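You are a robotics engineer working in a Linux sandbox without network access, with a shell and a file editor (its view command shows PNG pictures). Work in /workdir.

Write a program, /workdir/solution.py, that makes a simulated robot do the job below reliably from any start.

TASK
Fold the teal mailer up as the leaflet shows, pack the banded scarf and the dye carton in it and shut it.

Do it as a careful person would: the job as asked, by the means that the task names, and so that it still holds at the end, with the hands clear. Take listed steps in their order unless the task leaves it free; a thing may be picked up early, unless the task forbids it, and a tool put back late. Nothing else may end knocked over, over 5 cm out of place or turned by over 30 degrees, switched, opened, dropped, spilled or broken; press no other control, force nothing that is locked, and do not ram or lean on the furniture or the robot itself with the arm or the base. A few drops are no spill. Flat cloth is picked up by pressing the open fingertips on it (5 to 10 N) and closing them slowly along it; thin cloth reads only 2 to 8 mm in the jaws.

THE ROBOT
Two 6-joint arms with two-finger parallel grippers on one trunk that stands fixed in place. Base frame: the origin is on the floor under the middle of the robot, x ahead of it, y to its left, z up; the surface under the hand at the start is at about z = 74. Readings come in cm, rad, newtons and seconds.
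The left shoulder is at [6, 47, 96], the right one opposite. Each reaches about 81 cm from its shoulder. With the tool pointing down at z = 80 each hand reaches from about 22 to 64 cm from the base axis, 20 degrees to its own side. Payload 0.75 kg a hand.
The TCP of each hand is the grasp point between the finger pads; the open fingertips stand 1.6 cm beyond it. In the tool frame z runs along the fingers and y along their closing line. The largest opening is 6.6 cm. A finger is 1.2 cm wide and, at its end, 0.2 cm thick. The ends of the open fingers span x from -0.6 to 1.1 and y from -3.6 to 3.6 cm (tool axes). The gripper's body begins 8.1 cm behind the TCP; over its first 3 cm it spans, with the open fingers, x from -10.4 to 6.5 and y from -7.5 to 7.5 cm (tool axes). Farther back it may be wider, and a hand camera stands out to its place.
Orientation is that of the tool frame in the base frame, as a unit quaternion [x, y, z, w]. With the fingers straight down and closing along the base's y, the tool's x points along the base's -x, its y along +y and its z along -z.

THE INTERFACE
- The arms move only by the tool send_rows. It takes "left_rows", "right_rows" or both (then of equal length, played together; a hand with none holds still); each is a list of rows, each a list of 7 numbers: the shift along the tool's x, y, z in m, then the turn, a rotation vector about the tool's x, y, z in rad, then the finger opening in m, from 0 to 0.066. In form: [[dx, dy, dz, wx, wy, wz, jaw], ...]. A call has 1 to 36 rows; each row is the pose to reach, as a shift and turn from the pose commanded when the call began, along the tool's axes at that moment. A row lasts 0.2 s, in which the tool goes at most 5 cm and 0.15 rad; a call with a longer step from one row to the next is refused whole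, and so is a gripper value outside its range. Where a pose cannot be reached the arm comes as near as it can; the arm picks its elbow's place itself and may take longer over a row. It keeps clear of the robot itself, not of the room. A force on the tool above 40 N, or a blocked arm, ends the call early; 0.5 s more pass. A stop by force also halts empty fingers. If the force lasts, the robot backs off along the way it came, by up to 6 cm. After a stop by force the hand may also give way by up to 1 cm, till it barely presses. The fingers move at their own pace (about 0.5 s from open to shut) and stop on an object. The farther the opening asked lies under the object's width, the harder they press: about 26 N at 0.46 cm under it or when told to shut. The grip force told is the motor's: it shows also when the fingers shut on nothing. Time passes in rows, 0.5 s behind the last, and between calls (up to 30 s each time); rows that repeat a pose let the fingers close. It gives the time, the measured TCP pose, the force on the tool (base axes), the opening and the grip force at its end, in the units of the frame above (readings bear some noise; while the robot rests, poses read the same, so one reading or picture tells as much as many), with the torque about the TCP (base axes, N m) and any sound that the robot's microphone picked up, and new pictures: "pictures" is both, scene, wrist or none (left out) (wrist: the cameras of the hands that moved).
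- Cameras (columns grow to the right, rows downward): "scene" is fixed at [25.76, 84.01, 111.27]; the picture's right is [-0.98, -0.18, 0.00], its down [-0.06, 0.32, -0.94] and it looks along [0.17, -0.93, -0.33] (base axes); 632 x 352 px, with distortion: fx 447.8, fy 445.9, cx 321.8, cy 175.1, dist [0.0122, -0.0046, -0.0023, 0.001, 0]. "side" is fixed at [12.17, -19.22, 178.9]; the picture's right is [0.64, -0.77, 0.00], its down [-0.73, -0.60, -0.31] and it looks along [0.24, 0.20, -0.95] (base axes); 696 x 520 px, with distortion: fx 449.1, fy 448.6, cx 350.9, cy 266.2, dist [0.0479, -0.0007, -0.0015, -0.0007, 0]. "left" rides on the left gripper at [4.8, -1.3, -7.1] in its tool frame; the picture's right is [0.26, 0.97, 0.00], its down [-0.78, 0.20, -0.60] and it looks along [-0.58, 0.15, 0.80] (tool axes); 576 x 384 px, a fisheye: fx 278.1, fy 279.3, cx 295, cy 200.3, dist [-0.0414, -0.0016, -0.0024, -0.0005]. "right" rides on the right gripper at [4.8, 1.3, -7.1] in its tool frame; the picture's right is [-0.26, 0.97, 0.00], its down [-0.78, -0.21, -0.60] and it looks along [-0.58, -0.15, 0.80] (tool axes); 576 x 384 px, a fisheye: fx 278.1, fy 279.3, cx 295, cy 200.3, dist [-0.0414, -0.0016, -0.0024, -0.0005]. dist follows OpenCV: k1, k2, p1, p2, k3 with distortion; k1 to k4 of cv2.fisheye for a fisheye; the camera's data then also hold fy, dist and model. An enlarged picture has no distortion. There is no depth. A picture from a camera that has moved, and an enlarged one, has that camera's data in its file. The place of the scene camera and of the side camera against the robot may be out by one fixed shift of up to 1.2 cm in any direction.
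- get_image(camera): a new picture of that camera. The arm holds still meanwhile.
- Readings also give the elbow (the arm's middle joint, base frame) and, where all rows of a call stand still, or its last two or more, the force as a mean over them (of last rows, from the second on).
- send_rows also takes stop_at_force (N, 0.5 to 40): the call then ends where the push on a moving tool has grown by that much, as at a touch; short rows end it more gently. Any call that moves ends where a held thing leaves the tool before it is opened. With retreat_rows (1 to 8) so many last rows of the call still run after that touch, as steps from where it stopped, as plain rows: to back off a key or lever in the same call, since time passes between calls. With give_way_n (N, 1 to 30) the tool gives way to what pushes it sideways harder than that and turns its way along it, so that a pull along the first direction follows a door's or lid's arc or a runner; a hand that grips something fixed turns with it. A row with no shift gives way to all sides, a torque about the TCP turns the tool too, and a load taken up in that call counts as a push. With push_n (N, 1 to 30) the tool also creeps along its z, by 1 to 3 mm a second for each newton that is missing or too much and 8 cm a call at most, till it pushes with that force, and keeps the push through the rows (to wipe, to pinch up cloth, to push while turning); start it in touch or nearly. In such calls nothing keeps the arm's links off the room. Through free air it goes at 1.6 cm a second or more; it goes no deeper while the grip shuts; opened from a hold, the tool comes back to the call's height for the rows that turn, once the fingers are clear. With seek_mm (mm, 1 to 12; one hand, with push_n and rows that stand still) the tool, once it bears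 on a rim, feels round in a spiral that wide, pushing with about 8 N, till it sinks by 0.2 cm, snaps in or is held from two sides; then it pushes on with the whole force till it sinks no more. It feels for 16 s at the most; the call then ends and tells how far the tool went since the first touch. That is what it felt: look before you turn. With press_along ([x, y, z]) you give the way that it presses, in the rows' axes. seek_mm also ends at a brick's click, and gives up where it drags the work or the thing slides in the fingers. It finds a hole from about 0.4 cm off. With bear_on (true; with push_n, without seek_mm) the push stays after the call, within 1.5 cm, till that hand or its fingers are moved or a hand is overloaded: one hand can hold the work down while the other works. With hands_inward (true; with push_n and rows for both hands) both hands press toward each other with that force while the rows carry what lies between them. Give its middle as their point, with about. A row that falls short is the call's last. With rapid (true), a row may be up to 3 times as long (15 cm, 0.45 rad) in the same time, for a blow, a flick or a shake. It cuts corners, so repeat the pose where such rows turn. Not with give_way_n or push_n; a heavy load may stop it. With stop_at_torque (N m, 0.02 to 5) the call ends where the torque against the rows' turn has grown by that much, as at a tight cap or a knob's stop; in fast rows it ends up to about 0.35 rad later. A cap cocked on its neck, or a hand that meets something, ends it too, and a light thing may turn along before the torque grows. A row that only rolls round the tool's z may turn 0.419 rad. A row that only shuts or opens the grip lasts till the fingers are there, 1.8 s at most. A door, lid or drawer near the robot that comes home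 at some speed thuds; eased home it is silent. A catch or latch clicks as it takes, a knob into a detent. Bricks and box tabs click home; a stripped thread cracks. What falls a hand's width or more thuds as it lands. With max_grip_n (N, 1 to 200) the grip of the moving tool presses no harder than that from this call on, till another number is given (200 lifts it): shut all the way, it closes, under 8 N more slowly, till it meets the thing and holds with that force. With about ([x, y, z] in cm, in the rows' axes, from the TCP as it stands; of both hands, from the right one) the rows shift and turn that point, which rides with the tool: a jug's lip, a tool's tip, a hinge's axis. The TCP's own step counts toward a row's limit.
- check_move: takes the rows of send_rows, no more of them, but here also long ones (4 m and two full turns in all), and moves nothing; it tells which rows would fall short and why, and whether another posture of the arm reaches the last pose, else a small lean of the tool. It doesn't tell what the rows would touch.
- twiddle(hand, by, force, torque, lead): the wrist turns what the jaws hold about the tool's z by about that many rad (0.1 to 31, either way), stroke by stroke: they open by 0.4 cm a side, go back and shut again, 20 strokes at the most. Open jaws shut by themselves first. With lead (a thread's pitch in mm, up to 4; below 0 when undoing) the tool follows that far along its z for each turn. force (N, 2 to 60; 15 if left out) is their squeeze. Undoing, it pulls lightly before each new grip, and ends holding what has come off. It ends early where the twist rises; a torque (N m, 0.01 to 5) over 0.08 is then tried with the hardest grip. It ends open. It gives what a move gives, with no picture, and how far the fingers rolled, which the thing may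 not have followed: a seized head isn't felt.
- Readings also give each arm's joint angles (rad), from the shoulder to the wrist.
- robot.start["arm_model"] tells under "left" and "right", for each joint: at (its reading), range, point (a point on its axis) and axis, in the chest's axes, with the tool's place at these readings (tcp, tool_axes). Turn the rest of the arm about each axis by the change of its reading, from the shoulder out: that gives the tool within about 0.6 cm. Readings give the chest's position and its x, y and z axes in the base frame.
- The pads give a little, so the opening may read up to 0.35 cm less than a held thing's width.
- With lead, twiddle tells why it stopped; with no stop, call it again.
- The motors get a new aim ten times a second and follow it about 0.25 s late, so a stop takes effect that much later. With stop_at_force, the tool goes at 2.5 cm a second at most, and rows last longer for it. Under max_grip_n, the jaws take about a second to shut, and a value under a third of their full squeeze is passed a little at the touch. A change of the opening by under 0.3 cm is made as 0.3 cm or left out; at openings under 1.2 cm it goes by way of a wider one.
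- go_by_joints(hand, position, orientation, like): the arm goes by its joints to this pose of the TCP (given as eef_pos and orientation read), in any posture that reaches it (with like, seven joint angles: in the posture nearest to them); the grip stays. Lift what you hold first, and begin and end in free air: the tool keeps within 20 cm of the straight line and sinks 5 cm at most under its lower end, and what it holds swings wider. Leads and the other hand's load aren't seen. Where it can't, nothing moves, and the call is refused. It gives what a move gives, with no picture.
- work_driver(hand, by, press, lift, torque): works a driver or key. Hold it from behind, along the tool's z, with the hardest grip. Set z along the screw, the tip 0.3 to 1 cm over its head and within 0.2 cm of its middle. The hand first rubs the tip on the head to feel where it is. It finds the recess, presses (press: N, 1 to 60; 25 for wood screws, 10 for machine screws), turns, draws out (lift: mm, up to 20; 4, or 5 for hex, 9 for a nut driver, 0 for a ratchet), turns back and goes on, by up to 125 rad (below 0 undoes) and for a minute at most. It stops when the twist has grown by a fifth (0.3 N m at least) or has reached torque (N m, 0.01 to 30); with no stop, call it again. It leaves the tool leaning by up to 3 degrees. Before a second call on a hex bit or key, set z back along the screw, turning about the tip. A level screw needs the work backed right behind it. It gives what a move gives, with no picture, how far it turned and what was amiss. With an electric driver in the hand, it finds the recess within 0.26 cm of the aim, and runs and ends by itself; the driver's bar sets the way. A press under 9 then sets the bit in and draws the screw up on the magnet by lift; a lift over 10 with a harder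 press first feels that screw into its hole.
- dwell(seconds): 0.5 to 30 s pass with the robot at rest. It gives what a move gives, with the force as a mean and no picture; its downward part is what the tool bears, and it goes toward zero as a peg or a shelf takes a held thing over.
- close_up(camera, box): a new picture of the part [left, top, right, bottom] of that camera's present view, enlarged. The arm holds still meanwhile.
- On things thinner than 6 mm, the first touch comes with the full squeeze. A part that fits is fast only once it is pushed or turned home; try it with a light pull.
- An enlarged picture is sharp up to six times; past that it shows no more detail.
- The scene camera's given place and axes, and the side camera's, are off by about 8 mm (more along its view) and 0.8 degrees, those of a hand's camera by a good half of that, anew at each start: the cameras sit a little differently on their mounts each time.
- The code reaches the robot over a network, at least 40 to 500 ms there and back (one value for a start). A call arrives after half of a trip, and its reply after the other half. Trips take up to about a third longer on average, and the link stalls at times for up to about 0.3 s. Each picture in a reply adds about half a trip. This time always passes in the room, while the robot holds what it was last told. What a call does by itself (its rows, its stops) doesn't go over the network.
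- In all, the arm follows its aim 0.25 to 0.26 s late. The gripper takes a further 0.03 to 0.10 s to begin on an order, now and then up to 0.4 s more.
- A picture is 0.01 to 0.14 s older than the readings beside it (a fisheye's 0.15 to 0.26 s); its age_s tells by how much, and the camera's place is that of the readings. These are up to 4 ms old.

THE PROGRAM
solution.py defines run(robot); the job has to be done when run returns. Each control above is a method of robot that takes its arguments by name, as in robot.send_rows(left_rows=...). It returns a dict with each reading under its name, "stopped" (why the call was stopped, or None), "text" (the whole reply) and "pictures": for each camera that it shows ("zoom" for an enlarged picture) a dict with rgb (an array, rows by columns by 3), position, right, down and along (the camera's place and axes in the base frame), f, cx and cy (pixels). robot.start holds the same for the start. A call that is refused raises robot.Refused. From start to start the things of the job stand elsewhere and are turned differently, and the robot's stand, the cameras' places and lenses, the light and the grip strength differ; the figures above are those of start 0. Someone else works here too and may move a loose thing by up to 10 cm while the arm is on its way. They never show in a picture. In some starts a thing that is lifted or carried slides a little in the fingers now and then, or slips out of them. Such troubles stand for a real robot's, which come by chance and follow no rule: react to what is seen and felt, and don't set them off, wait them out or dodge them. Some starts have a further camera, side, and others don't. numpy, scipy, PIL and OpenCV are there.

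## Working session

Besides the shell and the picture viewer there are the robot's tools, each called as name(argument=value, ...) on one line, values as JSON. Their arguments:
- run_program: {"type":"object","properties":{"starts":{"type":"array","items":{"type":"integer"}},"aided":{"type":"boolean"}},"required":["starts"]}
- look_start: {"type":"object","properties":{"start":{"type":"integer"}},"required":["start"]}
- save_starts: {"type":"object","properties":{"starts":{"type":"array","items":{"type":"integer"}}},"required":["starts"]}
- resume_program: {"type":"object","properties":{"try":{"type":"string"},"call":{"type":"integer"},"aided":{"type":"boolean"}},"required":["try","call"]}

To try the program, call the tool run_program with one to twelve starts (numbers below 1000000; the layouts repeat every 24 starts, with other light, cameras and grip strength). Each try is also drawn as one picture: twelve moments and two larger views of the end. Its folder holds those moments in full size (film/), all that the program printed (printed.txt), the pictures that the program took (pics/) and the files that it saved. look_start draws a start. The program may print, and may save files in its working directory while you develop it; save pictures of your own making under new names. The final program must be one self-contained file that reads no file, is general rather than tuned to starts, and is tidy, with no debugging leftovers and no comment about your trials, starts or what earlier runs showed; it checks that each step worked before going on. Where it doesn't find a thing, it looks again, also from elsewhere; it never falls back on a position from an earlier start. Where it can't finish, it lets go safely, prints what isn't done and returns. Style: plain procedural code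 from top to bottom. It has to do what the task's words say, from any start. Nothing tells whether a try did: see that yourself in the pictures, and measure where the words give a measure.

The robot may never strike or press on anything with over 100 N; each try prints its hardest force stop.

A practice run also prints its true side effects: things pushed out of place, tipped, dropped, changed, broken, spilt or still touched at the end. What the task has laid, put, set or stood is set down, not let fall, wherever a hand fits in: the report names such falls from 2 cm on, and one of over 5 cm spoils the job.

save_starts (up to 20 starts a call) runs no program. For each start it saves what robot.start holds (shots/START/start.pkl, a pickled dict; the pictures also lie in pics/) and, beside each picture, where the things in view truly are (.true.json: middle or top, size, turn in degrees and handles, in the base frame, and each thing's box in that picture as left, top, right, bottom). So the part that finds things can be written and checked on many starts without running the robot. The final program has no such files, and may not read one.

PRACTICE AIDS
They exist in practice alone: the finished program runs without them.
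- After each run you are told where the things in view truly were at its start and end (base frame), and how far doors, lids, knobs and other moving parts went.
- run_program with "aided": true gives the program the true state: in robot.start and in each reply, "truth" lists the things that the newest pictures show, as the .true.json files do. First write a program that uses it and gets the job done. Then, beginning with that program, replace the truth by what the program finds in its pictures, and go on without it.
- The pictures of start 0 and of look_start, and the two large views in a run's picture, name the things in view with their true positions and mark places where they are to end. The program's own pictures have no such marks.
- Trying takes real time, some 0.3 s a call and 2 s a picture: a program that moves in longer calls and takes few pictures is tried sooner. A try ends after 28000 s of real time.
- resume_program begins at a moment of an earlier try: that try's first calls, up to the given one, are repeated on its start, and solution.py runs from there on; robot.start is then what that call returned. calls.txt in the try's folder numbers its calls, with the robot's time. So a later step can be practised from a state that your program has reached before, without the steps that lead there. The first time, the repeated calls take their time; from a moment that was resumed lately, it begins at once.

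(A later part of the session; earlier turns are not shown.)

```bash
cd /workdir; cat src/a_head.py src/b_arm.py
```

```text
"""Folds a roll-end tuck-top mailer, packs a scarf and a dye carton in it and shuts it. Lengths are in cm."""
import re
from collections import namedtuple
from contextlib import suppress
from types import SimpleNamespace

import cv2
import numpy as np
from scipy.ndimage import map_coordinates
from scipy.optimize import least_squares, lsq_linear, minimize
from scipy.spatial.transform import Rotation

HANDS = ("left", "right")
SIDE = {"left": -1, "right": 1}
OTHER = {"left": "right", "right": "left"}
TABLE = 74.0
UP = np.array([0.0, 0.0, 1.0])
OPEN = 6.6
SETTING = 10.0      # seconds for which a fold is held, so that the crease sets
UPRIGHT = 85.0      # degrees from which a wall counts as upright

# What the program knows: the arms, the mailer's pose (x, y, yaw) and crease angles, and the free room on the table.
W = SimpleNamespace(robot=None, reply=None, arm={}, pose=None, angle={}, busy=[], clicks=0, room=None, source=None)


# ---------------------------------------------------------------- geometry

def unit(v):
    v = np.asarray(v, float)
    return v / np.linalg.norm(v)


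def turn(v):
    """Rotation matrix of a rotation vector."""
    a = np.sqrt(v[0] * v[0] + v[1] * v[1] + v[2] * v[2])
    if a < 1e-12:
        return np.eye(3)
    k = np.array([[0, -v[2], v[1]], [v[2], 0, -v[0]], [-v[1], v[0], 0]]) / a
    return np.eye(3) + np.sin(a) * k + (1 - np.cos(a)) * k @ k


def turn_of(matrix):
    return Rotation.from_matrix(matrix).as_rotvec()


def about(axis, degrees):
    return turn(unit(axis) * np.radians(degrees))


def project(cam, points):
    d = (np.asarray(points) - cam["position"]) @ cam["R"]
    x, y, z = d[..., 0], d[..., 1], d[..., 2]
    k = cam.get("dist", np.zeros(5))
    if cam.get("model") == "fisheye":
        r = np.hypot(x, y) + 1e-9
        t = np.arctan2(r, z)
        t2 = np.minimum(t, 1.6) ** 2
        s = t * (1 + t2 * (k[0] + t2 * (k[1] + t2 * (k[2] + t2 * k[3])))) / r
        u, v = x * s, y * s
    else:
        z = np.maximum(z, 1e-3)
        x, y = x / z, y / z
        r2 = np.minimum(x * x + y * y, 2)
        s = 1 + r2 * (k[0] + r2 * (k[1] + r2 * k[4]))
        u = x * s + 2 * k[2] * x * y + k[3] * (r2 + 2 * x * x)
        v = y * s + k[2] * (r2 + 2 * y * y) + 2 * k[3] * x * y
    return np.stack([cam["cx"] + cam["f"] * u, cam["cy"] + cam.get("fy", cam["f"]) * v], -1)


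def camera_of(picture):
    u, _, vt = np.linalg.svd(np.array([picture["right"], picture["down"], picture["along"]], float).T)
    return dict(picture, R=u @ vt, position=np.array(picture["position"], float))


def nudged(cam, d):
    return dict(cam, position=cam["position"] + d[:3], R=turn(d[3:]) @ cam["R"])


def sample(image, uv):
    return map_coordinates(image, [uv[..., 1], uv[..., 0]], order=1, mode="nearest")


# ---------------------------------------------------------------- the arms

JOINTS = [0, 1, 3, 4, 5, 6]
STIFFNESS = np.array([120.0, 115.0, 170.0, 30.0, 60.0, 8.0])
LIMITS = np.radians([[-170, -100, 16, -150, 12, -171], [170, 67, 172, 150, 122, 130]])
LEAD = np.array([[-3, -45, -12, -1, -4, -4], [3, -5, 3, 5, 4, 4]]) / 1000

Pose = namedtuple("Pose", "p rot jaw force finger", defaults=(np.zeros(3), 0))


class Stuck(Exception):
    """The job cannot go on."""


class Blocked(Exception):
    """A move was cut short."""


def make_arm(start, hand):
    model = start["arm_model"][hand]
    chest = np.array(start["chest position"], float).round(1)
    axes = np.array(model["axis"])[JOINTS]
    pose = np.array(start[hand + "_eef_pos"]), Rotation.from_quat(start[hand + "_orientation"]).as_matrix()
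    return SimpleNamespace(
        q0=np.array(model["at"])[JOINTS], point=np.array(model["point"])[JOINTS] + chest,
        axis=axes / np.linalg.norm(axes, axis=1)[:, None],
        tcp=np.array(model["tcp"]) + chest, tool=Rotation.from_matrix(np.array(model["tool_axes"]).T).as_matrix(),
        q=np.array(start[hand + "_joint angles"])[JOINTS], offset=np.zeros(6), lead=LEAD.copy(), way=np.full(6, 0.5),
        force=np.zeros(3), lost=True, jaw=OPEN, mount=None, goal=pose, command=pose)


def forward(arm, q):
    """TCP position, tool axes, Jacobian and joint places at the joint angles q."""
    rot, shift, axes, points = np.eye(3), np.zeros(3), [], []
    for i in range(6):
        axes.append(rot @ arm.axis[i])
        points.append(rot @ arm.point[i] + shift)
        step = turn(arm.axis[i] * (q[i] - arm.q0[i]))
        shift = shift + rot @ (arm.point[i] - step @ arm.point[i])
        rot = rot @ step
    p, axes, points = rot @ arm.tcp + shift, np.array(axes), np.array(points)
    return p, rot @ arm.tool, np.vstack([np.cross(axes, p - points).T, axes.T]), points


def fingertip(jaw, finger):
    """A fingertip in the tool frame. Finger 0 is the middle of both."""
    return np.array([0.38, finger * (jaw / 2 + 0.1), 1.6])


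def inverse(arm, p, rot, q, tip=np.zeros(3)):
    """Joint angles that put the tip in its place; at a joint's limit the tool's turn gives way. Also both misses."""
    q, weight = np.clip(q, *LIMITS), np.array([3.0, 3.0, 1.0])[:, None] * rot.T
    for k in range(80):
        p1, r1, jac, _ = forward(arm, q)
        miss = np.r_[p - p1 + (rot - r1) @ tip, weight @ turn_of(rot @ r1.T)]
        jac = np.vstack([jac[:3] + np.cross(jac[3:].T, r1 @ tip).T, weight @ jac[3:]])
        damping = 0.1 + 0.15 * max(0, k - 10)
        d = np.linalg.solve(jac.T @ jac + damping ** 2 * np.eye(6), jac.T @ miss)
        if (q + d < LIMITS[0]).any() or (q + d > LIMITS[1]).any():
            d = lsq_linear(np.vstack([jac, damping * np.eye(6)]), np.r_[miss, np.zeros(6)], tuple(LIMITS - q), "bvls").x
        if np.abs(d).max() < 5e-5:
            break
        q = q + d * min(1, 0.25 / np.abs(d).max())
    return q, np.linalg.norm(miss[:3]), np.degrees(np.linalg.norm(turn_of(rot @ r1.T)))


def tool_pose(hand):
    arm = W.arm[hand]
    return forward(arm, arm.q + arm.offset)[:2]


def take_readings(reply):
    W.reply = reply
    W.clicks += sum(line.count("click") for line in reply["text"].split("\n") if line.startswith("heard"))
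    for hand, arm in W.arm.items():
        arm.q = np.array(reply[hand + "_joint angles"])[JOINTS]


def densify(arm, path, speed, spin):
    """Poses one row apart, from the arm's last goal through the path. The working fingertip goes straight."""
    rows, last = [], Pose(*arm.goal, arm.jaw, arm.force)
    for pose in path:
        start, end = (k.p + k.rot @ fingertip(k.jaw, pose.finger) for k in (last, pose))
        w, extra = turn_of(pose.rot @ last.rot.T), pose.force - last.force
        n = int(np.ceil(max(1, np.linalg.norm([pose.p - last.p, end - start, extra / 4], axis=1).max() / speed,
                            np.linalg.norm(w) / spin)))
        for t in np.arange(1, n + 1) / n:
            rot, jaw = turn(w * t) @ last.rot, last.jaw + (pose.jaw - last.jaw) * t
            rows.append(Pose(start + (end - start) * t - rot @ fingertip(jaw, pose.finger), rot, jaw,
                             last.force + extra * t, pose.finger))
        last = pose
    return rows


def joint_loads(jac):
    """How hard the arm's weight bears on each joint, against a middling reach."""
    return np.array([1, (25 + abs(jac[2, 1])) / 75, (15 + abs(jac[2, 2])) / 45, 1, 1, 1])


def motor_aim(arm, q, way, force):
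    """The pose to command so that the soft joints, which trail by sag and friction, stand at q and exert the force."""
    jac = forward(arm, q)[2]
    lead = (arm.lead[0] * (1 - way) + arm.lead[1] * way) * joint_loads(jac)
    return forward(arm, q - arm.offset + lead + jac[:3].T @ force / 100 / STIFFNESS)[:2]


def motor_rows(arm, rows):
    """For each pose: what to command, the jaw, and the goal, force, joints and joint ways that this stands for."""
    last, way, out = inverse(arm, *arm.goal, arm.q + arm.offset)[0], arm.way, []
    for p, rot, jaw, force, finger in rows:
        q, miss, twist = inverse(arm, p, rot, last, fingertip(jaw, finger))
        if miss > 0.3 or twist > 45:
            raise Stuck("a pose is out of the arm's reach")
        last, way = q, np.clip(way + (q - last) / 0.004, 0, 1)
        out.append((motor_aim(arm, q, way, force), jaw, forward(arm, q)[:2], force, q, way))
    return out


def next_call(plans, first, count):
    """The rows of one call, from step first of the plans on, and the step that each row belongs to."""
    call, steps = {hand + "_rows": [] for hand in plans}, []
    origin = {hand: W.arm[hand].command for hand in plans}
    for k in range(first, count):
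        moves = {}
        for hand, rows in plans.items():
            (p0, r0), step = W.arm[hand].command, rows[min(k, len(rows) - 1)]
            moves[hand] = p0, r0, step[0][0] - p0, turn_of(step[0][1] @ r0.T), step
        parts = int(max(max(np.linalg.norm(d) / 4.9, np.linalg.norm(w) / 0.147) for _, _, d, w, _ in moves.values())) + 1
        if len(steps) + parts > 36:
            break
        steps += [k] * parts
        for hand, (p0, r0, d, w, step) in moves.items():
            arm, (p, rot) = W.arm[hand], origin[hand]
            arm.command, arm.jaw, arm.goal, arm.force, _, arm.way = step
            call[hand + "_rows"] += [[*(rot.T @ (p0 + d * t - p) / 100).tolist(), *turn_of(rot.T @ turn(w * t) @ r0).tolist(),
                                      float(np.clip(arm.jaw / 100, 0, 0.066))] for t in np.arange(1, parts + 1) / parts]
    return call, steps


def play(paths, speed=3.0, spin=0.11, hold=0, free=False, carrying=False, **options):
    """Moves the hands along paths of true poses. In free air the miss at the end refines the motor model."""
    plans = {hand: motor_rows(W.arm[hand], densify(W.arm[hand], path, speed, spin)) for hand, path in paths.items()}
    count, first, W.busy = max(len(rows) for rows in plans.values()) + hold, 0, list(paths)
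    while first < count:
        call, steps = next_call(plans, first, count)
        take_readings(W.robot.send_rows(**call, **options))
        first, stop = steps[-1] + 1, W.reply["stopped"]
        if not stop:
            continue
        for arm in W.arm.values():
            arm.command, arm.lost = motor_aim(arm, arm.q + arm.offset, np.full(6, 0.5), np.zeros(3)), True
        if carrying and "right hand" in stop or "left the tool" not in stop:
            for hand, arm in W.arm.items():
                arm.goal, arm.force, arm.way = tool_pose(hand), np.zeros(3), np.full(6, 0.5)
            raise Blocked(stop)
        first = steps[min(int(re.search(r"row (\d+)", stop)[1]), len(steps)) - 1]
        for hand, arm in W.arm.items():
            plans.setdefault(hand, motor_rows(arm, [Pose(*arm.goal, arm.jaw, arm.force)]))
    for hand in paths if free else ():
        arm, rows = W.arm[hand], plans[hand]
        q = rows[-1][4]
        if np.linalg.norm(tool_pose(hand)[0] - arm.goal[0]) > 1.5:
            arm.lost = True
        if not arm.lost:
            miss = np.clip(q - arm.q - arm.offset, -0.015, 0.015) / joint_loads(forward(arm, q)[2])
            moved = np.abs(q - rows[max(0, len(rows) - 4)][4]) > 0.004
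            arm.lead = np.clip(arm.lead + 0.4 * miss * moved * [arm.way == 0, arm.way == 1], LEAD - 0.02, LEAD + 0.02)


def anchor(hand):
    """After a stop the robot's aim is only roughly known. This sets it outright; the hand must be in free air."""
    arm = W.arm[hand]
    take_readings(W.robot.go_by_joints(hand=hand, position=arm.command[0].tolist(), like=W.reply[hand + "_joint angles"],
                                       orientation=Rotation.from_matrix(arm.command[1]).as_quat().tolist()))
    arm.lost = False


def posture(arm, pose):
    """Joint angles for a pose, with the elbow up and the wrist bent downward, and the misses of place and turn."""
    found = []
    for twist, roll in ((0, 0), (0, -2), (1.2, -2), (-1.2, 1), (1.2, 1), (-1.2, -1)):
        found.append(inverse(arm, pose.p, pose.rot, [arm.q[0], 0.2, 1.6, twist, 1.0, roll], fingertip(pose.jaw, pose.finger)))
        if found[-1][1] < 0.05 and found[-1][2] < 0.5:
            break
    return found[np.argmin([30 * miss + twist + 2 * k for k, (_, miss, twist) in enumerate(found)])]


def flight(hand, *poses):
    """A path through the poses on which the fingertips go straight and the wrist's joints turn evenly."""
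    arm, path = W.arm[hand], []
    p0, jaw0 = arm.goal[0], arm.jaw
    q = q0 = inverse(arm, *arm.goal, arm.q + arm.offset)[0]
    for pose in poses:
        q1, miss, twist = posture(arm, pose)
        if miss > 0.3 or twist > 45:
            raise Stuck("a pose is out of the arm's reach")
        p1, r1 = forward(arm, q1)[:2]
        steps = int(np.abs(q1 - q0)[3:].max() / 0.3) + 1
        for t in np.arange(1, steps) / steps:
            q = np.r_[q[:3], (q0 + (q1 - q0) * t)[3:]]
            for _ in range(8):
                p, rot, jac, _ = forward(arm, q)
                q[:3] += np.linalg.solve(jac[:3, :3].T @ jac[:3, :3] + 30 * np.eye(3), jac[:3, :3].T @ (p0 + (p1 - p0) * t - p))
            path.append(Pose(*forward(arm, q)[:2], jaw0 + (pose.jaw - jaw0) * t))
        path.append(Pose(p1, r1, pose.jaw))
        p0, q0, q, jaw0 = p1, q1, q1, pose.jaw
    return path


def fly(**poses):
    """Moves hands through free air, each through its list of poses."""
    for hand in poses:
        if W.arm[hand].lost and tool_pose(hand)[0][2] > TABLE + 9:
            anchor(hand)
    play({hand: flight(hand, *stops) for hand, stops in poses.items()}, speed=4.0, spin=0.13, free=True)
```

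```bash
cd /workdir; cat src/f_fold.py
```

```text
# ---------------------------------------------------------------- poses in the mailer's frame
# Every pose is written for the left hand and the mailer's left side. The right hand takes its mirror image.

def leaning(azimuth, tilt, housing):
    """Tool axes: the fingers point toward azimuth, tilted from straight down; the housing faces its own azimuth."""
    a = np.radians(azimuth)
    return about([np.sin(a), -np.cos(a), 0], tilt) @ about(UP, housing) @ np.diag([-1.0, 1, -1])


def spot(hand, point, lean, jaw, finger=0, force=(0, 0, 0)):
    """The pose with a fingertip (finger 0: the middle of both) at point. The lean may also be given as tool axes."""
    rot = lean if np.ndim(lean) == 2 else leaning(*lean)
    p = np.asarray(point, float) - rot @ fingertip(jaw, finger)
    flip, axes = np.array([-SIDE[hand], 1, 1]), mailer_axes()
    return Pose(in_world(p * flip), axes @ (rot * flip[:, None] * flip[[1, 0, 2]]), jaw, axes @ (np.array(force) * flip),
                finger * flip[0])


def flap_frame(hand, name, angle):
    """A panel's turn and shift when it is folded to angle; a dict gives the angles of several creases."""
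    angles = {key: W.angle[key.replace("left", hand)] for key in PANELS}
    return panel_frames({**angles, **(angle if isinstance(angle, dict) else {name: angle})})[name]


def flap_point(hand, name, angle, along, radius, gap=0.1):
    """The point that lies radius from a flap's crease and gap off its outer face."""
    _, point, direction, _ = PANELS[name]
    rot, shift = flap_frame(hand, name, angle)
    return rot @ ([*point, -gap] + radius * np.cross(UP, [*direction, 0]) + along * np.abs([*direction, 0])) + shift


def on_flap(hand, name, angle, along, radius, lean, jaw, finger=0, push=0, bear=0, gap=0.1):
    """A fingertip on the outer face of a flap: it pushes the flap on, and bears toward its crease."""
    force = flap_frame(hand, name, angle)[0] @ (push * UP - bear * np.cross(UP, [*PANELS[name][2], 0]))
    return spot(hand, flap_point(hand, name, angle, along, radius, gap), lean, jaw, finger, force)


def shifted(pose, shift):
    return pose._replace(p=pose.p + shift)


def present(hand, jaw=None):
    arm = W.arm[hand]
    return Pose(*arm.goal, arm.jaw if jaw is None else jaw)


def carried(pose, goal):
    """The pose that a hand has when the mailer, and the hand with it, has gone to goal."""
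    swing = mailer_axes(goal) @ mailer_axes().T
    return pose._replace(p=in_world(in_mailer(pose.p), goal), rot=swing @ pose.rot, force=swing @ pose.force)


def viewpoint(hand, point, lean):
    """A pose to look from. It follows the mailer as far as the arms reach well."""
    return carried(spot(hand, point, lean, OPEN), np.clip(W.pose, (34, 3, np.radians(-100)), (39, 21, np.radians(-75))))


def home(hand):
    """Beside the mailer and above it, with the camera on it."""
    return viewpoint(hand, (-18, -1, 18), (0, 8, 0))


def look(*hands, changed=()):
    """Brings the mailer's pose and crease angles up to date. The changed creases may stand at any angle."""
    fly(**{hand: [home(hand)] for hand in hands})
    cams = pictures(*hands)
    track(cams, changed)
    return cams


def look_while_held(hand, changed=()):
    """A look with the free hand, once the other holds the mailer. It must still be where that hand went for it."""
    before = W.pose
    look(hand, changed=changed)
    if np.abs(pose_change(W.pose, before) * [1, 1, 15]).max() > 1.5:
        raise Blocked("the mailer has moved")


def go(hand, *poses, **options):
    play({hand: poses}, **options)


def wait(seconds):
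    take_readings(W.robot.dwell(seconds=seconds))


# ---------------------------------------------------------------- holding the mailer still

def hold(hand, place, lean, jaw=0.0, force=10, height=0.4, way=()):
    """Presses the mailer on the table with the fingertips; less hard where the arm is stiff, and leaning more far out."""
    def at(z, down=0):
        return spot(hand, (*place, height + z), (lean[0], tilt, lean[2]), jaw, force=(0, 0, -down))
    for tilt in lean[1] + np.arange(0, 10, 3):
        if posture(W.arm[hand], at(0))[0][1] < np.radians(63):
            break
    fly(**{hand: [*way, at(9), at(2)]})
    go(hand, at(0.5), speed=0.7, free=True)
    go(hand, at(0), at(0, force / 2), speed=0.4)
    go(hand, at(0, force * np.interp(np.linalg.norm(W.reply[hand + "_force"]), (16, 27), (1, 0.5))), speed=0.4)


def hold_side_flap(hand):
    hold(hand, (-18, 0), (-30, 27, 150), OPEN, 9)


def hold_side_wall(hand, force=7, inward=1.0):
    hold(hand, (inward - 9, -2.5), (0, 54, 180), 4.0, force, 7.0, [spot(hand, (-19, -2, 17), (0, 30, 150), 4.0)])


def let_go(hand, height=9):
    go(hand, present(hand), shifted(present(hand), UP), speed=1)
    go(hand, shifted(present(hand), (height - 1) * UP), free=True)


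def at_front_wall(hand, x, y, z, jaw, down=0):
    return spot(hand, (x, y, z), (0, 32, 180), jaw, force=(0, 0, -down))


def pinch_front_wall(hand, down=5):
    fly(**{hand: [at_front_wall(hand, -15, -6, 16, 3.5), at_front_wall(hand, -5.5, -5.8, 8.5, 3.5)]})
    go(hand, at_front_wall(hand, -3.6, -5.65, 4, 3.5), speed=1, free=True)
    go(hand, at_front_wall(hand, -3.6, -5.65, 4, 0), speed=0.1, hold=3)
    go(hand, at_front_wall(hand, -3.6, -5.65, 4, 0, down), speed=0.5)


def free_front_wall(hand):
    go(hand, present(hand), speed=1)
    go(hand, present(hand, 3.5), hold=2)
    go(hand, at_front_wall(hand, -5.5, -5.8, 8.5, 3.5), at_front_wall(hand, -15, -6, 16, 3.5), free=True)


# ---------------------------------------------------------------- front wall, back wall and ears

def lift_edge(hand, name, along, radius, lean, finger, arc, hold=0):
    """Sets an open finger on the table beside a flat flap, bears against the flap's edge and leads it up the arc."""
    def beside(gap, height, down=0, bear=0):
        pose = on_flap(hand, name, 0, along, radius + gap, lean, 6.0, finger, bear=bear, gap=-height)
        return pose._replace(force=pose.force - down * UP)
    fly(**{hand: [beside(0.7, 8), beside(0.7, 2.5)]})
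    for down, bear in ((2, 6), (3, 7.5), (1, 6), (4, 8)):
        go(hand, beside(0.7, 0.6), speed=0.7, free=True)
        go(hand, beside(0.7, 0, down), beside(0, 0, down), beside(0, 0, down, bear), speed=0.15)
        go(hand, beside(0, 0, 0, bear), on_flap(hand, name, 13, along, radius, lean, 6.0, finger, bear=bear, gap=0), speed=0.3)
        if W.reply[hand + "_finger_force"] > 1.2:
            go(hand, *arc, speed=0.5, hold=hold)
            if W.reply[hand + "_finger_force"] > 0.4:
                return
        go(hand, beside(0.7, 5), beside(0.7, 2), speed=1)
    raise Blocked(f"the finger slips off the {name}")


def loosen_ear(wall):
    """Bends the left ear of a flat wall up, so that a finger can get under it."""
    name, lean = f"left {wall} ear", (0, 5, 90)
    y, place, grip = {"back": (8.3, 4.5, (20, 30, 90)), "front": (-8.0, -4.5, (8, 26, 40))}[wall]
    hold("right", (-6.5, place), grip)
    look_while_held("left")
    arc = [on_flap("left", name, a, y, 5.17, lean, 6.0, 1, bear=b, gap=0) for a, b in ((22, 5.5), (38, 4.5))]
    lift_edge("left", name, y, 5.17, lean, 1, arc, 8)
    go("left", *[on_flap("left", name, a, y, r, lean, 6.0, 1, gap=0) for a, r in ((38, 5.5), (30, 6.5), (40, 9))], speed=1)
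    let_go("right")


def raise_wall(wall):
    """Slides a finger under the loosened ear and on under the wall, and swings the wall up."""
    place, grip, lean, track, arc = {
        "back": ((-4.5, 0.3), (52, 37, 25), (-15, 57, 75), ((-15.2, 9.5), (-13.5, 9.8), (-9.6, 10.4)),
                 ((10, -8, 5.0, (-12, 56, 68)), (25, -7.3, 5.4, (-8, 62, 60)), (45, -7, 5.6, (-11, 79, 35)),
                  (70, -7, 5.6, (-13, 79, 14)), (85, -7, 5.6, (-14, 76, 7)), (100, -7, 5.6, (-14, 73, 0)))),
        "front": ((-4.3, -0.4), (0, 31, 15), (-12, 57, 80), ((-15.2, -9.3), (-13.5, -9.5), (-9.6, -10.1)),
                  ((11, -8.3, 4.7, (-12, 59, 85)), (25, -7.6, 4.9, (-12, 65, 88)), (42, -7.3, 5.1, (-8, 70, 92)),
                   (65, -7.3, 5.2, (-2, 70, 95)), (88, -7.3, 5.2, (5, 65, 95))))}[wall]
    hold("right", place, grip)
    look_while_held("left", [f"left {wall} ear"])
    start, y = track[0], track[0][1]
    fly(left=[spot("left", (-18, y, 9), (0, 25, 80), OPEN, 1), spot("left", (-16, y, 1.7), lean, OPEN, 1)])
    go("left", spot("left", (*start, 0.5), lean, OPEN, 1), speed=0.6, free=True)
    go("left", *[spot("left", (*point, 0.42), lean, OPEN, 1) for point in track[1:]], speed=0.7)
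    poses = [on_flap("left", wall, a, x, r, way, OPEN, 1) for a, x, r, way in arc]
    go("left", *poses, speed=1.2, hold=10)
    go("left", *poses[:1:-1], on_flap("left", wall, 36, -19, 5.6, arc[2][3], OPEN, 1), speed=1.5)
    fly(left=[spot("left", (-20, y / 2, 13), (0, 45, 50), OPEN)])
    let_go("right", 12)


def crease_front_wall():
    """Folds the half-raised front wall far inward and holds it there, so that it springs back to upright."""
    def at_edge(angle, tilt, push=1):
        pose = on_flap("left", "front", angle, -2.6, 6.2, (90, tilt, 0), 6.0, -1, push)
        return shifted(pose, 1.3 * pose.rot[:, 2])

    def on_face(angle, radius, push=0, bear=0):
        return on_flap("left", "front", angle, -2.6, radius, (90, 20, 0), 6.0, -1, push, bear)
    hold_side_flap("right")
    look_while_held("left")
    angle = W.angle["front"]
    before = shifted(at_edge(angle, 9, 0), -0.9 * mailer_axes()[:, 1])
    fly(left=[shifted(before, 6 * UP), before])
    go("left", *[at_edge(a, t) for a, t in ((angle, 9), (55, 15), (70, 20)) if a >= angle],
       *[on_face(*k) for k in ((85, 5.0, 2, 0), (105, 5.0, 2, 1), (125, 5.1, 3, 2), (140, 5.2, 3, 1), (150, 5.2, 3, 1))],
       speed=0.8)
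    wait(SETTING)
    go("left", *[on_face(a, 5.3) for a in (145, 130, 110, 90, 78)], spot("left", (-2.6, -8, 11), (90, 20, 0), 6.0, -1), speed=1.5)
    let_go("right")


def behind_back_wall(hand, angle, x, push=0, bear=0):
    lean = [np.interp(angle, (45, 70, 90, 110, 150), k) for k in ((-10, -25, -40, -60, -68), (68, 76, 70, 60, 58),
                                                                  (48, 5, -28, -58, -62))]
    return on_flap(hand, "back", angle, x, np.interp(angle, (50, 120, 158), (5.8, 5.0, 5.6)), lean, OPEN, 1, push, bear)


def crease_back_wall():
    """Folds the half-raised back wall far inward and holds it there, so that it springs back to upright."""
    hold_side_flap("right")
    look_while_held("left")
    angle = min(W.angle["back"], 75) - 8
    fly(left=[spot("left", (-20, 3, 13), (0, 45, 35), OPEN), behind_back_wall("left", angle, -19)])
    go("left", behind_back_wall("left", angle, -7.3), speed=2)
    go("left", *[behind_back_wall("left", a, -7.3, push, bear)
                 for a, push, bear in ((70, 1, 0), (90, 1, 1), (110, 2, 2), (130, 2, 2), (145, 3, 1), (158, 3, 1))], speed=1)
    wait(SETTING)
    go("left", *[behind_back_wall("left", a, -7.3) for a in (150, 130, 110, 90, 70)], behind_back_wall("left", 70, -19),
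       speed=1.5)
    fly(left=[spot("left", (-20, 3, 13), (0, 45, 10), OPEN)])
    let_go("right")


def fold_ear(hand, wall):
    """Pushes an ear of a raised wall far inward and holds it there, so that it springs back to square."""
    name, y = f"left {wall} ear", {"back": 7.6, "front": -7.6}[wall]
    leans = {"back": ((5, 50, 90), (8, 51, 95), (14, 54, 105)), "front": ((0, 45, 110), (0, 45, 110), (-14, 52, 120))}[wall]

    def at(angle, radius=None, push=0, upright=None):
        lean = [np.interp(angle, (45, 80, 163), k) for k in zip(*leans)]
        angles = {name: angle, wall: upright or min(W.angle[wall], 88)}
        return on_flap(hand, name, angles, y, radius or np.interp(angle, (0, 145), (4.55, 4.3)), lean, 0, push=push, gap=0.2)
    hold_side_flap(OTHER[hand])
    look_while_held(hand)
    start = min(W.angle[f"{hand} {wall} ear"], 40)
    fly(**{hand: [spot(hand, (-18, y * 0.6, 9), leans[0], 0), shifted(at(start - 14, 7.5), 1.5 * UP), at(start - 14, 7.5)]})
    go(hand, at(start - 25), speed=1, free=True)
    go(hand, *[at(a, push=1) for a in (start + 15, 55, 80)], *[at(a, push=1, upright=88) for a in (120, 145, 163)], speed=1)
    wait(SETTING)
    go(hand, *[at(a, upright=90) for a in (145, 120, 80)], spot(hand, (-13, y * 0.2, 5), leans[0], 0),
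       spot(hand, (-17, 0, 11), leans[0], 0), speed=1.5)
    let_go(OTHER[hand])


def straighten_walls():
    """Pushes the back and the front wall upright again after the work on their ears."""
    def behind(angle, x):
        lean = [np.interp(angle, (60, 75, 91), k) for k in ((-15, -20, -25), (70, 72, 72), (30, 15, 0))]
        return on_flap("right", "back", angle, x, 5.0, lean, OPEN, 1)
    hold_side_flap("left")
    look_while_held("right")
    if W.angle["back"] < UPRIGHT:
        start = W.angle["back"] - 10
        fly(right=[spot("right", (-20, 5, 11), (0, 50, 50), OPEN, 1), behind(start, -19)])
        go("right", behind(start, -7.3), speed=2, free=True)
        go("right", behind(80, -7.3), behind(93, -7.3), speed=0.7, hold=20)
        go("right", behind(75, -7.3), behind(75, -19), spot("right", (-20, 2, 11), (0, 50, 50), OPEN, 1), speed=1.5)
    if W.angle["front"] < UPRIGHT:
        lean = (60, 22, 0)
        outside = on_flap("right", "front", W.angle["front"] - 12, -4.5, 5.0, lean, 5.0, -1)
        fly(right=[spot("right", (-14, -7, 13), lean, 5.0, -1), shifted(outside, 5 * UP), outside])
        go("right", on_flap("right", "front", 95, -4.5, 5.0, lean, 5.0, -1), speed=0.7, hold=5)
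        go("right", outside, shifted(outside, 5 * UP), spot("right", (-14, -7, 13), lean, 5.0, -1), speed=1.5)
    let_go("left")


# ---------------------------------------------------------------- the side walls

ROLL_AT = -0.8


def curl(outer, top, inner):
    return {"left outer": outer, "left top": top, "left inner": inner}


def across(tilt):
    """The lean with the jaws across the side wall, tilted outward."""
    return np.degrees(np.arctan2(6, tilt)), np.hypot(6, tilt), -90


def at_flap_end(hand, angles, depth, lean, jaw, finger, bear=0, out=0):
    pose = on_flap(hand, "left inner", curl(*angles), ROLL_AT, 6.0 + out, lean, jaw, finger, bear=bear, gap=0)
    return shifted(pose, -depth * UP)


def loosen_side(hand):
    """Bends the end of a flat side flap up, so that a finger can get under it."""
    lean = (0, 20, -85)
    arc = [at_flap_end(hand, (0, top, inner), 0, (0, tilt, -85), 6.0, -1, bear)
           for top, inner, tilt, bear in ((12, 14, 8, 5.5), (13, 32, 14, 5), (13, 47, 18, 4.5))]
    lift_edge(hand, "left inner", ROLL_AT, 6.0, (0, 5, -85), -1, arc)
    go(hand, at_flap_end(hand, (0, 13, 44), 0, lean, 6.0, -1, out=0.5), at_flap_end(hand, (0, 10, 35), 0, lean, 6.0, -1, out=1.6),
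       spot(hand, (-23.3, ROLL_AT, 3), lean, 6.0, -1), speed=1)


def raise_side(hand):
    """Gets the shut fingers under the loosened side flap, swings it up and lets it spring back half way."""
    lean = (0, 20, -85)

    def under(angles, jaw):
        return on_flap(hand, "left inner", curl(*angles), ROLL_AT, 4.4, lean, jaw, 1)
    go(hand, spot(hand, (-23.3, ROLL_AT, 3), lean, 0, -1), hold=2)
    go(hand, spot(hand, (-22.8, ROLL_AT, 0.6), lean, 0, 1), speed=0.7, free=True)
    go(hand, spot(hand, (-22.1, ROLL_AT, 0.6), lean, 0, 1),
       *[at_flap_end(hand, a, depth, lean, 0, 1) for a, depth in (((2, 8, 30), 2.3), ((20, 8, 33), 2.0), ((45, 8, 33), 1.7))],
       speed=0.6)
    go(hand, under((62, 7, 30), 3), under((82, 7, 30), 5.5), speed=1, hold=3)
    go(hand, under((60, 3, 25), 5.5), *[at_flap_end(hand, a, depth, lean, 5.5, 1)
                                        for a, depth in (((45, 0, 19), 1.5), ((33, 0, 19), 1.0), ((33, 0, 19), -3))],
       speed=1.2, free=True)


def roll_side(hand):
    """Pushes the half-raised side flap upright, and breaks its top crease over the ears."""
    lean = (*across(18)[:2], -85)

    def pressing(angles, radius, inward, down, jaw):
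        return spot(hand, flap_point(hand, "left inner", curl(*angles), ROLL_AT, radius), lean, jaw, 1, (inward, 0, -down))
    rest = [W.angle[f"{hand} {part}"] for part in ("outer", "top", "inner")]
    rest[0] -= 8
    fly(**{hand: [at_flap_end(hand, rest, -3, lean, 5.5, 1)]})
    go(hand, at_flap_end(hand, rest, 4.0, lean, 5.5, 1), speed=1.2, free=True)
    go(hand, at_flap_end(hand, (45, 3, 24), 4.4, lean, 5.5, 1),
       *[on_flap(hand, "left inner", curl(a, 5, 25), ROLL_AT, 0.6, lean, 5.5, 1) for a in (62, 78, 90)], speed=0.7)
    go(hand, pressing((91, 20, 35), 0.5, 3, 1, 5.5), pressing((91, 55, 30), 0.4, 3, 3, 4), pressing((91, 90, 30), 0.2, 1, 6, 3),
       pressing((91, 90, 30), 0.2, 1, 9, 3), speed=0.3, hold=6)
    go(hand, pressing((91, 90, 35), 0.8, 0, 2, 2.0), pressing((91, 90, 50), 1.4, 0, 2, 1.7), speed=0.3)


def push_up_side(hand):
    """Pushes a side flap upright whose top crease is already broken, with the inner finger on the flap's end."""
    def over(angles, radius, jaw):
        return spot(hand, flap_point(hand, "left inner", curl(*angles), ROLL_AT, radius), across(25), jaw, 1)
    outer, top, _ = rest = [W.angle[name] for name in side_flap(hand)]
    fly(**{hand: [shifted(over(rest, 4.8, OPEN), 4 * UP)]})
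    go(hand, over(rest, 4.8, OPEN), over((outer, top, 174 - outer - top), 4.8, OPEN), over((70, 62, 56), 4.0, 4.4),
       over((88, 78, 42), 3.4, 3.4), speed=0.5)


def squeeze_side(hand, clicks):
    """Squeezes the outer and the inner wall together, then draws the inner one down with a light grip till both tabs click."""
    def astride(angles, outer, inner):
        a = flap_point(hand, "left outer", curl(*angles), ROLL_AT, outer)
        b = flap_point(hand, "left inner", curl(*angles), ROLL_AT, inner)
        tilt = np.degrees(np.arctan2((b - a)[2], (b - a)[0]))
        return spot(hand, b, across(tilt), min(np.linalg.norm(b - a) - 0.2, OPEN), 1)

    def at(z, jaw, down=0):
        return spot(hand, (max(jaw, 1) / 2 - 9.5, ROLL_AT, z), across(0), jaw, force=(0, 0, -down))
    go(hand, astride((90, 88, 45), 3.0, 3.2), astride((90, 88, 55), 2.0, 4.6), speed=0.5)
    for low, grip in ((1.6, 12), (1.3, 15), (1.6, 9), (1.1, 12), (1.4, 17)):
        go(hand, at(low + 0.2, 2.6), at(low, 2.0), at(low + 0.2, 1.4), at(low + 0.5, 0.5), speed=0.2, hold=2)
        go(hand, at(low + 0.5, 1.3), at(2.5, 1.3), speed=0.4, hold=2)
        go(hand, at(2.5, 0), hold=6, max_grip_n=grip)
        go(hand, at(0.9, 0, 5), speed=0.3, hold=2)
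        go(hand, spot(hand, (-9, ROLL_AT, 1.5), across(0), 2.5), hold=3, max_grip_n=200)
        if W.clicks >= clicks:
            break
    go(hand, spot(hand, (-9, ROLL_AT, 8.5), across(0), 2.5), speed=2, free=True)


def press_side(hand):
    """Presses on the side wall's top, so that its tabs sink all the way into their slots."""
    go(hand, *[spot(hand, (-8.9, ROLL_AT, z), across(5), 0) for z in (8.5, 8, 7.3)], speed=0.5, free=True)
    go(hand, *[spot(hand, (-8.9, ROLL_AT, 6.6), across(5), 0, force=(0, 0, -down)) for down in (0, 8)], speed=0.3, hold=3)


def lift_side(hand):
    pinch_front_wall(OTHER[hand])
    look_while_held(hand)
    if sum(W.angle[name] for name in side_flap(hand)) < 15:
        loosen_side(hand)
    else:
        fly(**{hand: [spot(hand, (-23.3, ROLL_AT, z), (0, 20, -85), 0, -1) for z in (9, 3)]})
    raise_side(hand)
    fly(**{hand: [home(hand)]})
    free_front_wall(OTHER[hand])


def latch_side(hand, clicks):
    pinch_front_wall(OTHER[hand])
    look_while_held(hand)
    if W.angle[hand + " top"] + W.angle[hand + " inner"] < 60:
        roll_side(hand)
    else:
        push_up_side(hand)
    squeeze_side(hand, clicks)
    if W.clicks >= clicks:
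        press_side(hand)
    let_go(hand, 7)
    fly(**{hand: [home(hand)]})
    free_front_wall(OTHER[hand])


# ---------------------------------------------------------------- wings, tuck flap and lid

def fold_wing(hand):
    """Pinches a wing from above, turns it far inward and holds it there, so that it springs back to square."""
    def at(angle, jaw, above=0):
        rot, shift = flap_frame(hand, "left wing", {"left wing": angle, "lid": 90 - W.angle["back"]})
        return spot(hand, rot @ [-12.4, 19.5 + above, HALF] + shift, rot @ [[-1, 0, 0], [0, 0, -1], [0, -1, 0]], jaw)
    hold_side_wall(OTHER[hand])
    look_while_held(hand)
    start = W.angle[hand + " wing"]
    fly(**{hand: [at(start, 5, 4)]})
    go(hand, at(start, 5), speed=1, free=True)
    go(hand, at(start, 0), hold=2)
    go(hand, *[at(a, 0) for a in np.linspace(start, 155, 11)], speed=1)
    wait(2 * SETTING)
    go(hand, *[at(a, 0) for a in (135, 120, 105, 96)], speed=1.5)
    go(hand, at(96, 3), hold=2)
    go(hand, at(96, 3, 4), spot(hand, (-18, -1, 19), (0, 0, 80), 3), free=True)
    let_go(OTHER[hand])


def fold_tuck():
    """Pinches the tuck flap from above and turns it forward."""
    def at(angle, jaw, back=0, lid=0):
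        rot = about([1, 0, 0], angle + lid) @ leaning(0, 25, 0)
        point = flap_point("left", "tuck", {"back": 90, "lid": lid, "tuck": angle}, -3, 4.0, -HALF)
        return spot("left", point - back * rot[:, 2], rot, jaw)
    hold_side_wall("right")
    look_while_held("left")
    start = W.angle["tuck"]
    fly(left=[spot("left", (-14, 0, 26), (0, 15, 0), 5), at(start, 5, 4)])
    go("left", at(start, 5), speed=1, free=True)
    go("left", at(start, 0), hold=2)
    go("left", *[at(a, 0, 0, -a / 10) for a in np.linspace(start, 100, 6)[1:]], speed=1)
    wait(SETTING)
    go("left", at(80, 0), at(66, 0), speed=1.5)
    go("left", at(66, 3), hold=2)
    go("left", at(66, 3, 4), free=True)
    fly(left=[spot("left", (-16, -4, 22), (50, 40, 0), OPEN)])
    let_go("right")


def shut_lid():
    """With one finger on the tuck flap and one on the lid, leads the flap in behind the front wall; presses the lid down."""
    def point(name, radius, lid, tuck):
        return flap_point("left", name, {"back": 90, "lid": lid, "tuck": tuck}, -3, radius, 0.05)

    def on_tuck(lid, tuck, tilt, jaw, above=0):
        return spot("left", point("tuck", 3.4, lid, tuck) + above * UP, (90, tilt, 0), jaw, -1)

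    def on_lid(lid, tilt, jaw, down=0):
        return spot("left", point("lid", 7.9, lid, 90), (90, tilt, 0), jaw, 1, (0, 0, -down))
    hold_side_wall("right", 6, 0.05)
    look_while_held("left")
    lid, tuck = W.angle["back"] + W.angle["lid"] - 90, W.angle["tuck"]
    fly(left=[spot("left", (-14, -2, 25), (0, 8, 0), 5, -1), on_tuck(lid, tuck, 0, 5, 4)])
    go("left", on_tuck(lid, tuck, 0, 5, 0.6), speed=1, free=True)
    go("left", on_tuck(lid, tuck, 0, 5), on_tuck(lid, max(tuck, 75), 0, 5),
       *[on_tuck(max(lid, k[0]), *k[1:]) for k in ((10, 95, 0, 5), (20, 110, 0, 3.5), (35, 118, 5, 3.6), (50, 118, 18, 3.7),
                                                   (60, 118, 26, 3.8), (70, 116, 30, 4.2))], speed=0.5)
    go("left", on_lid(73, 25, 5.5), on_lid(80, 15, 6), on_lid(90, 10, 6, 3), on_lid(90, 10, 6, 8), speed=0.4)
    wait(SETTING)
    let_go("left", 8)
    let_go("right")
```

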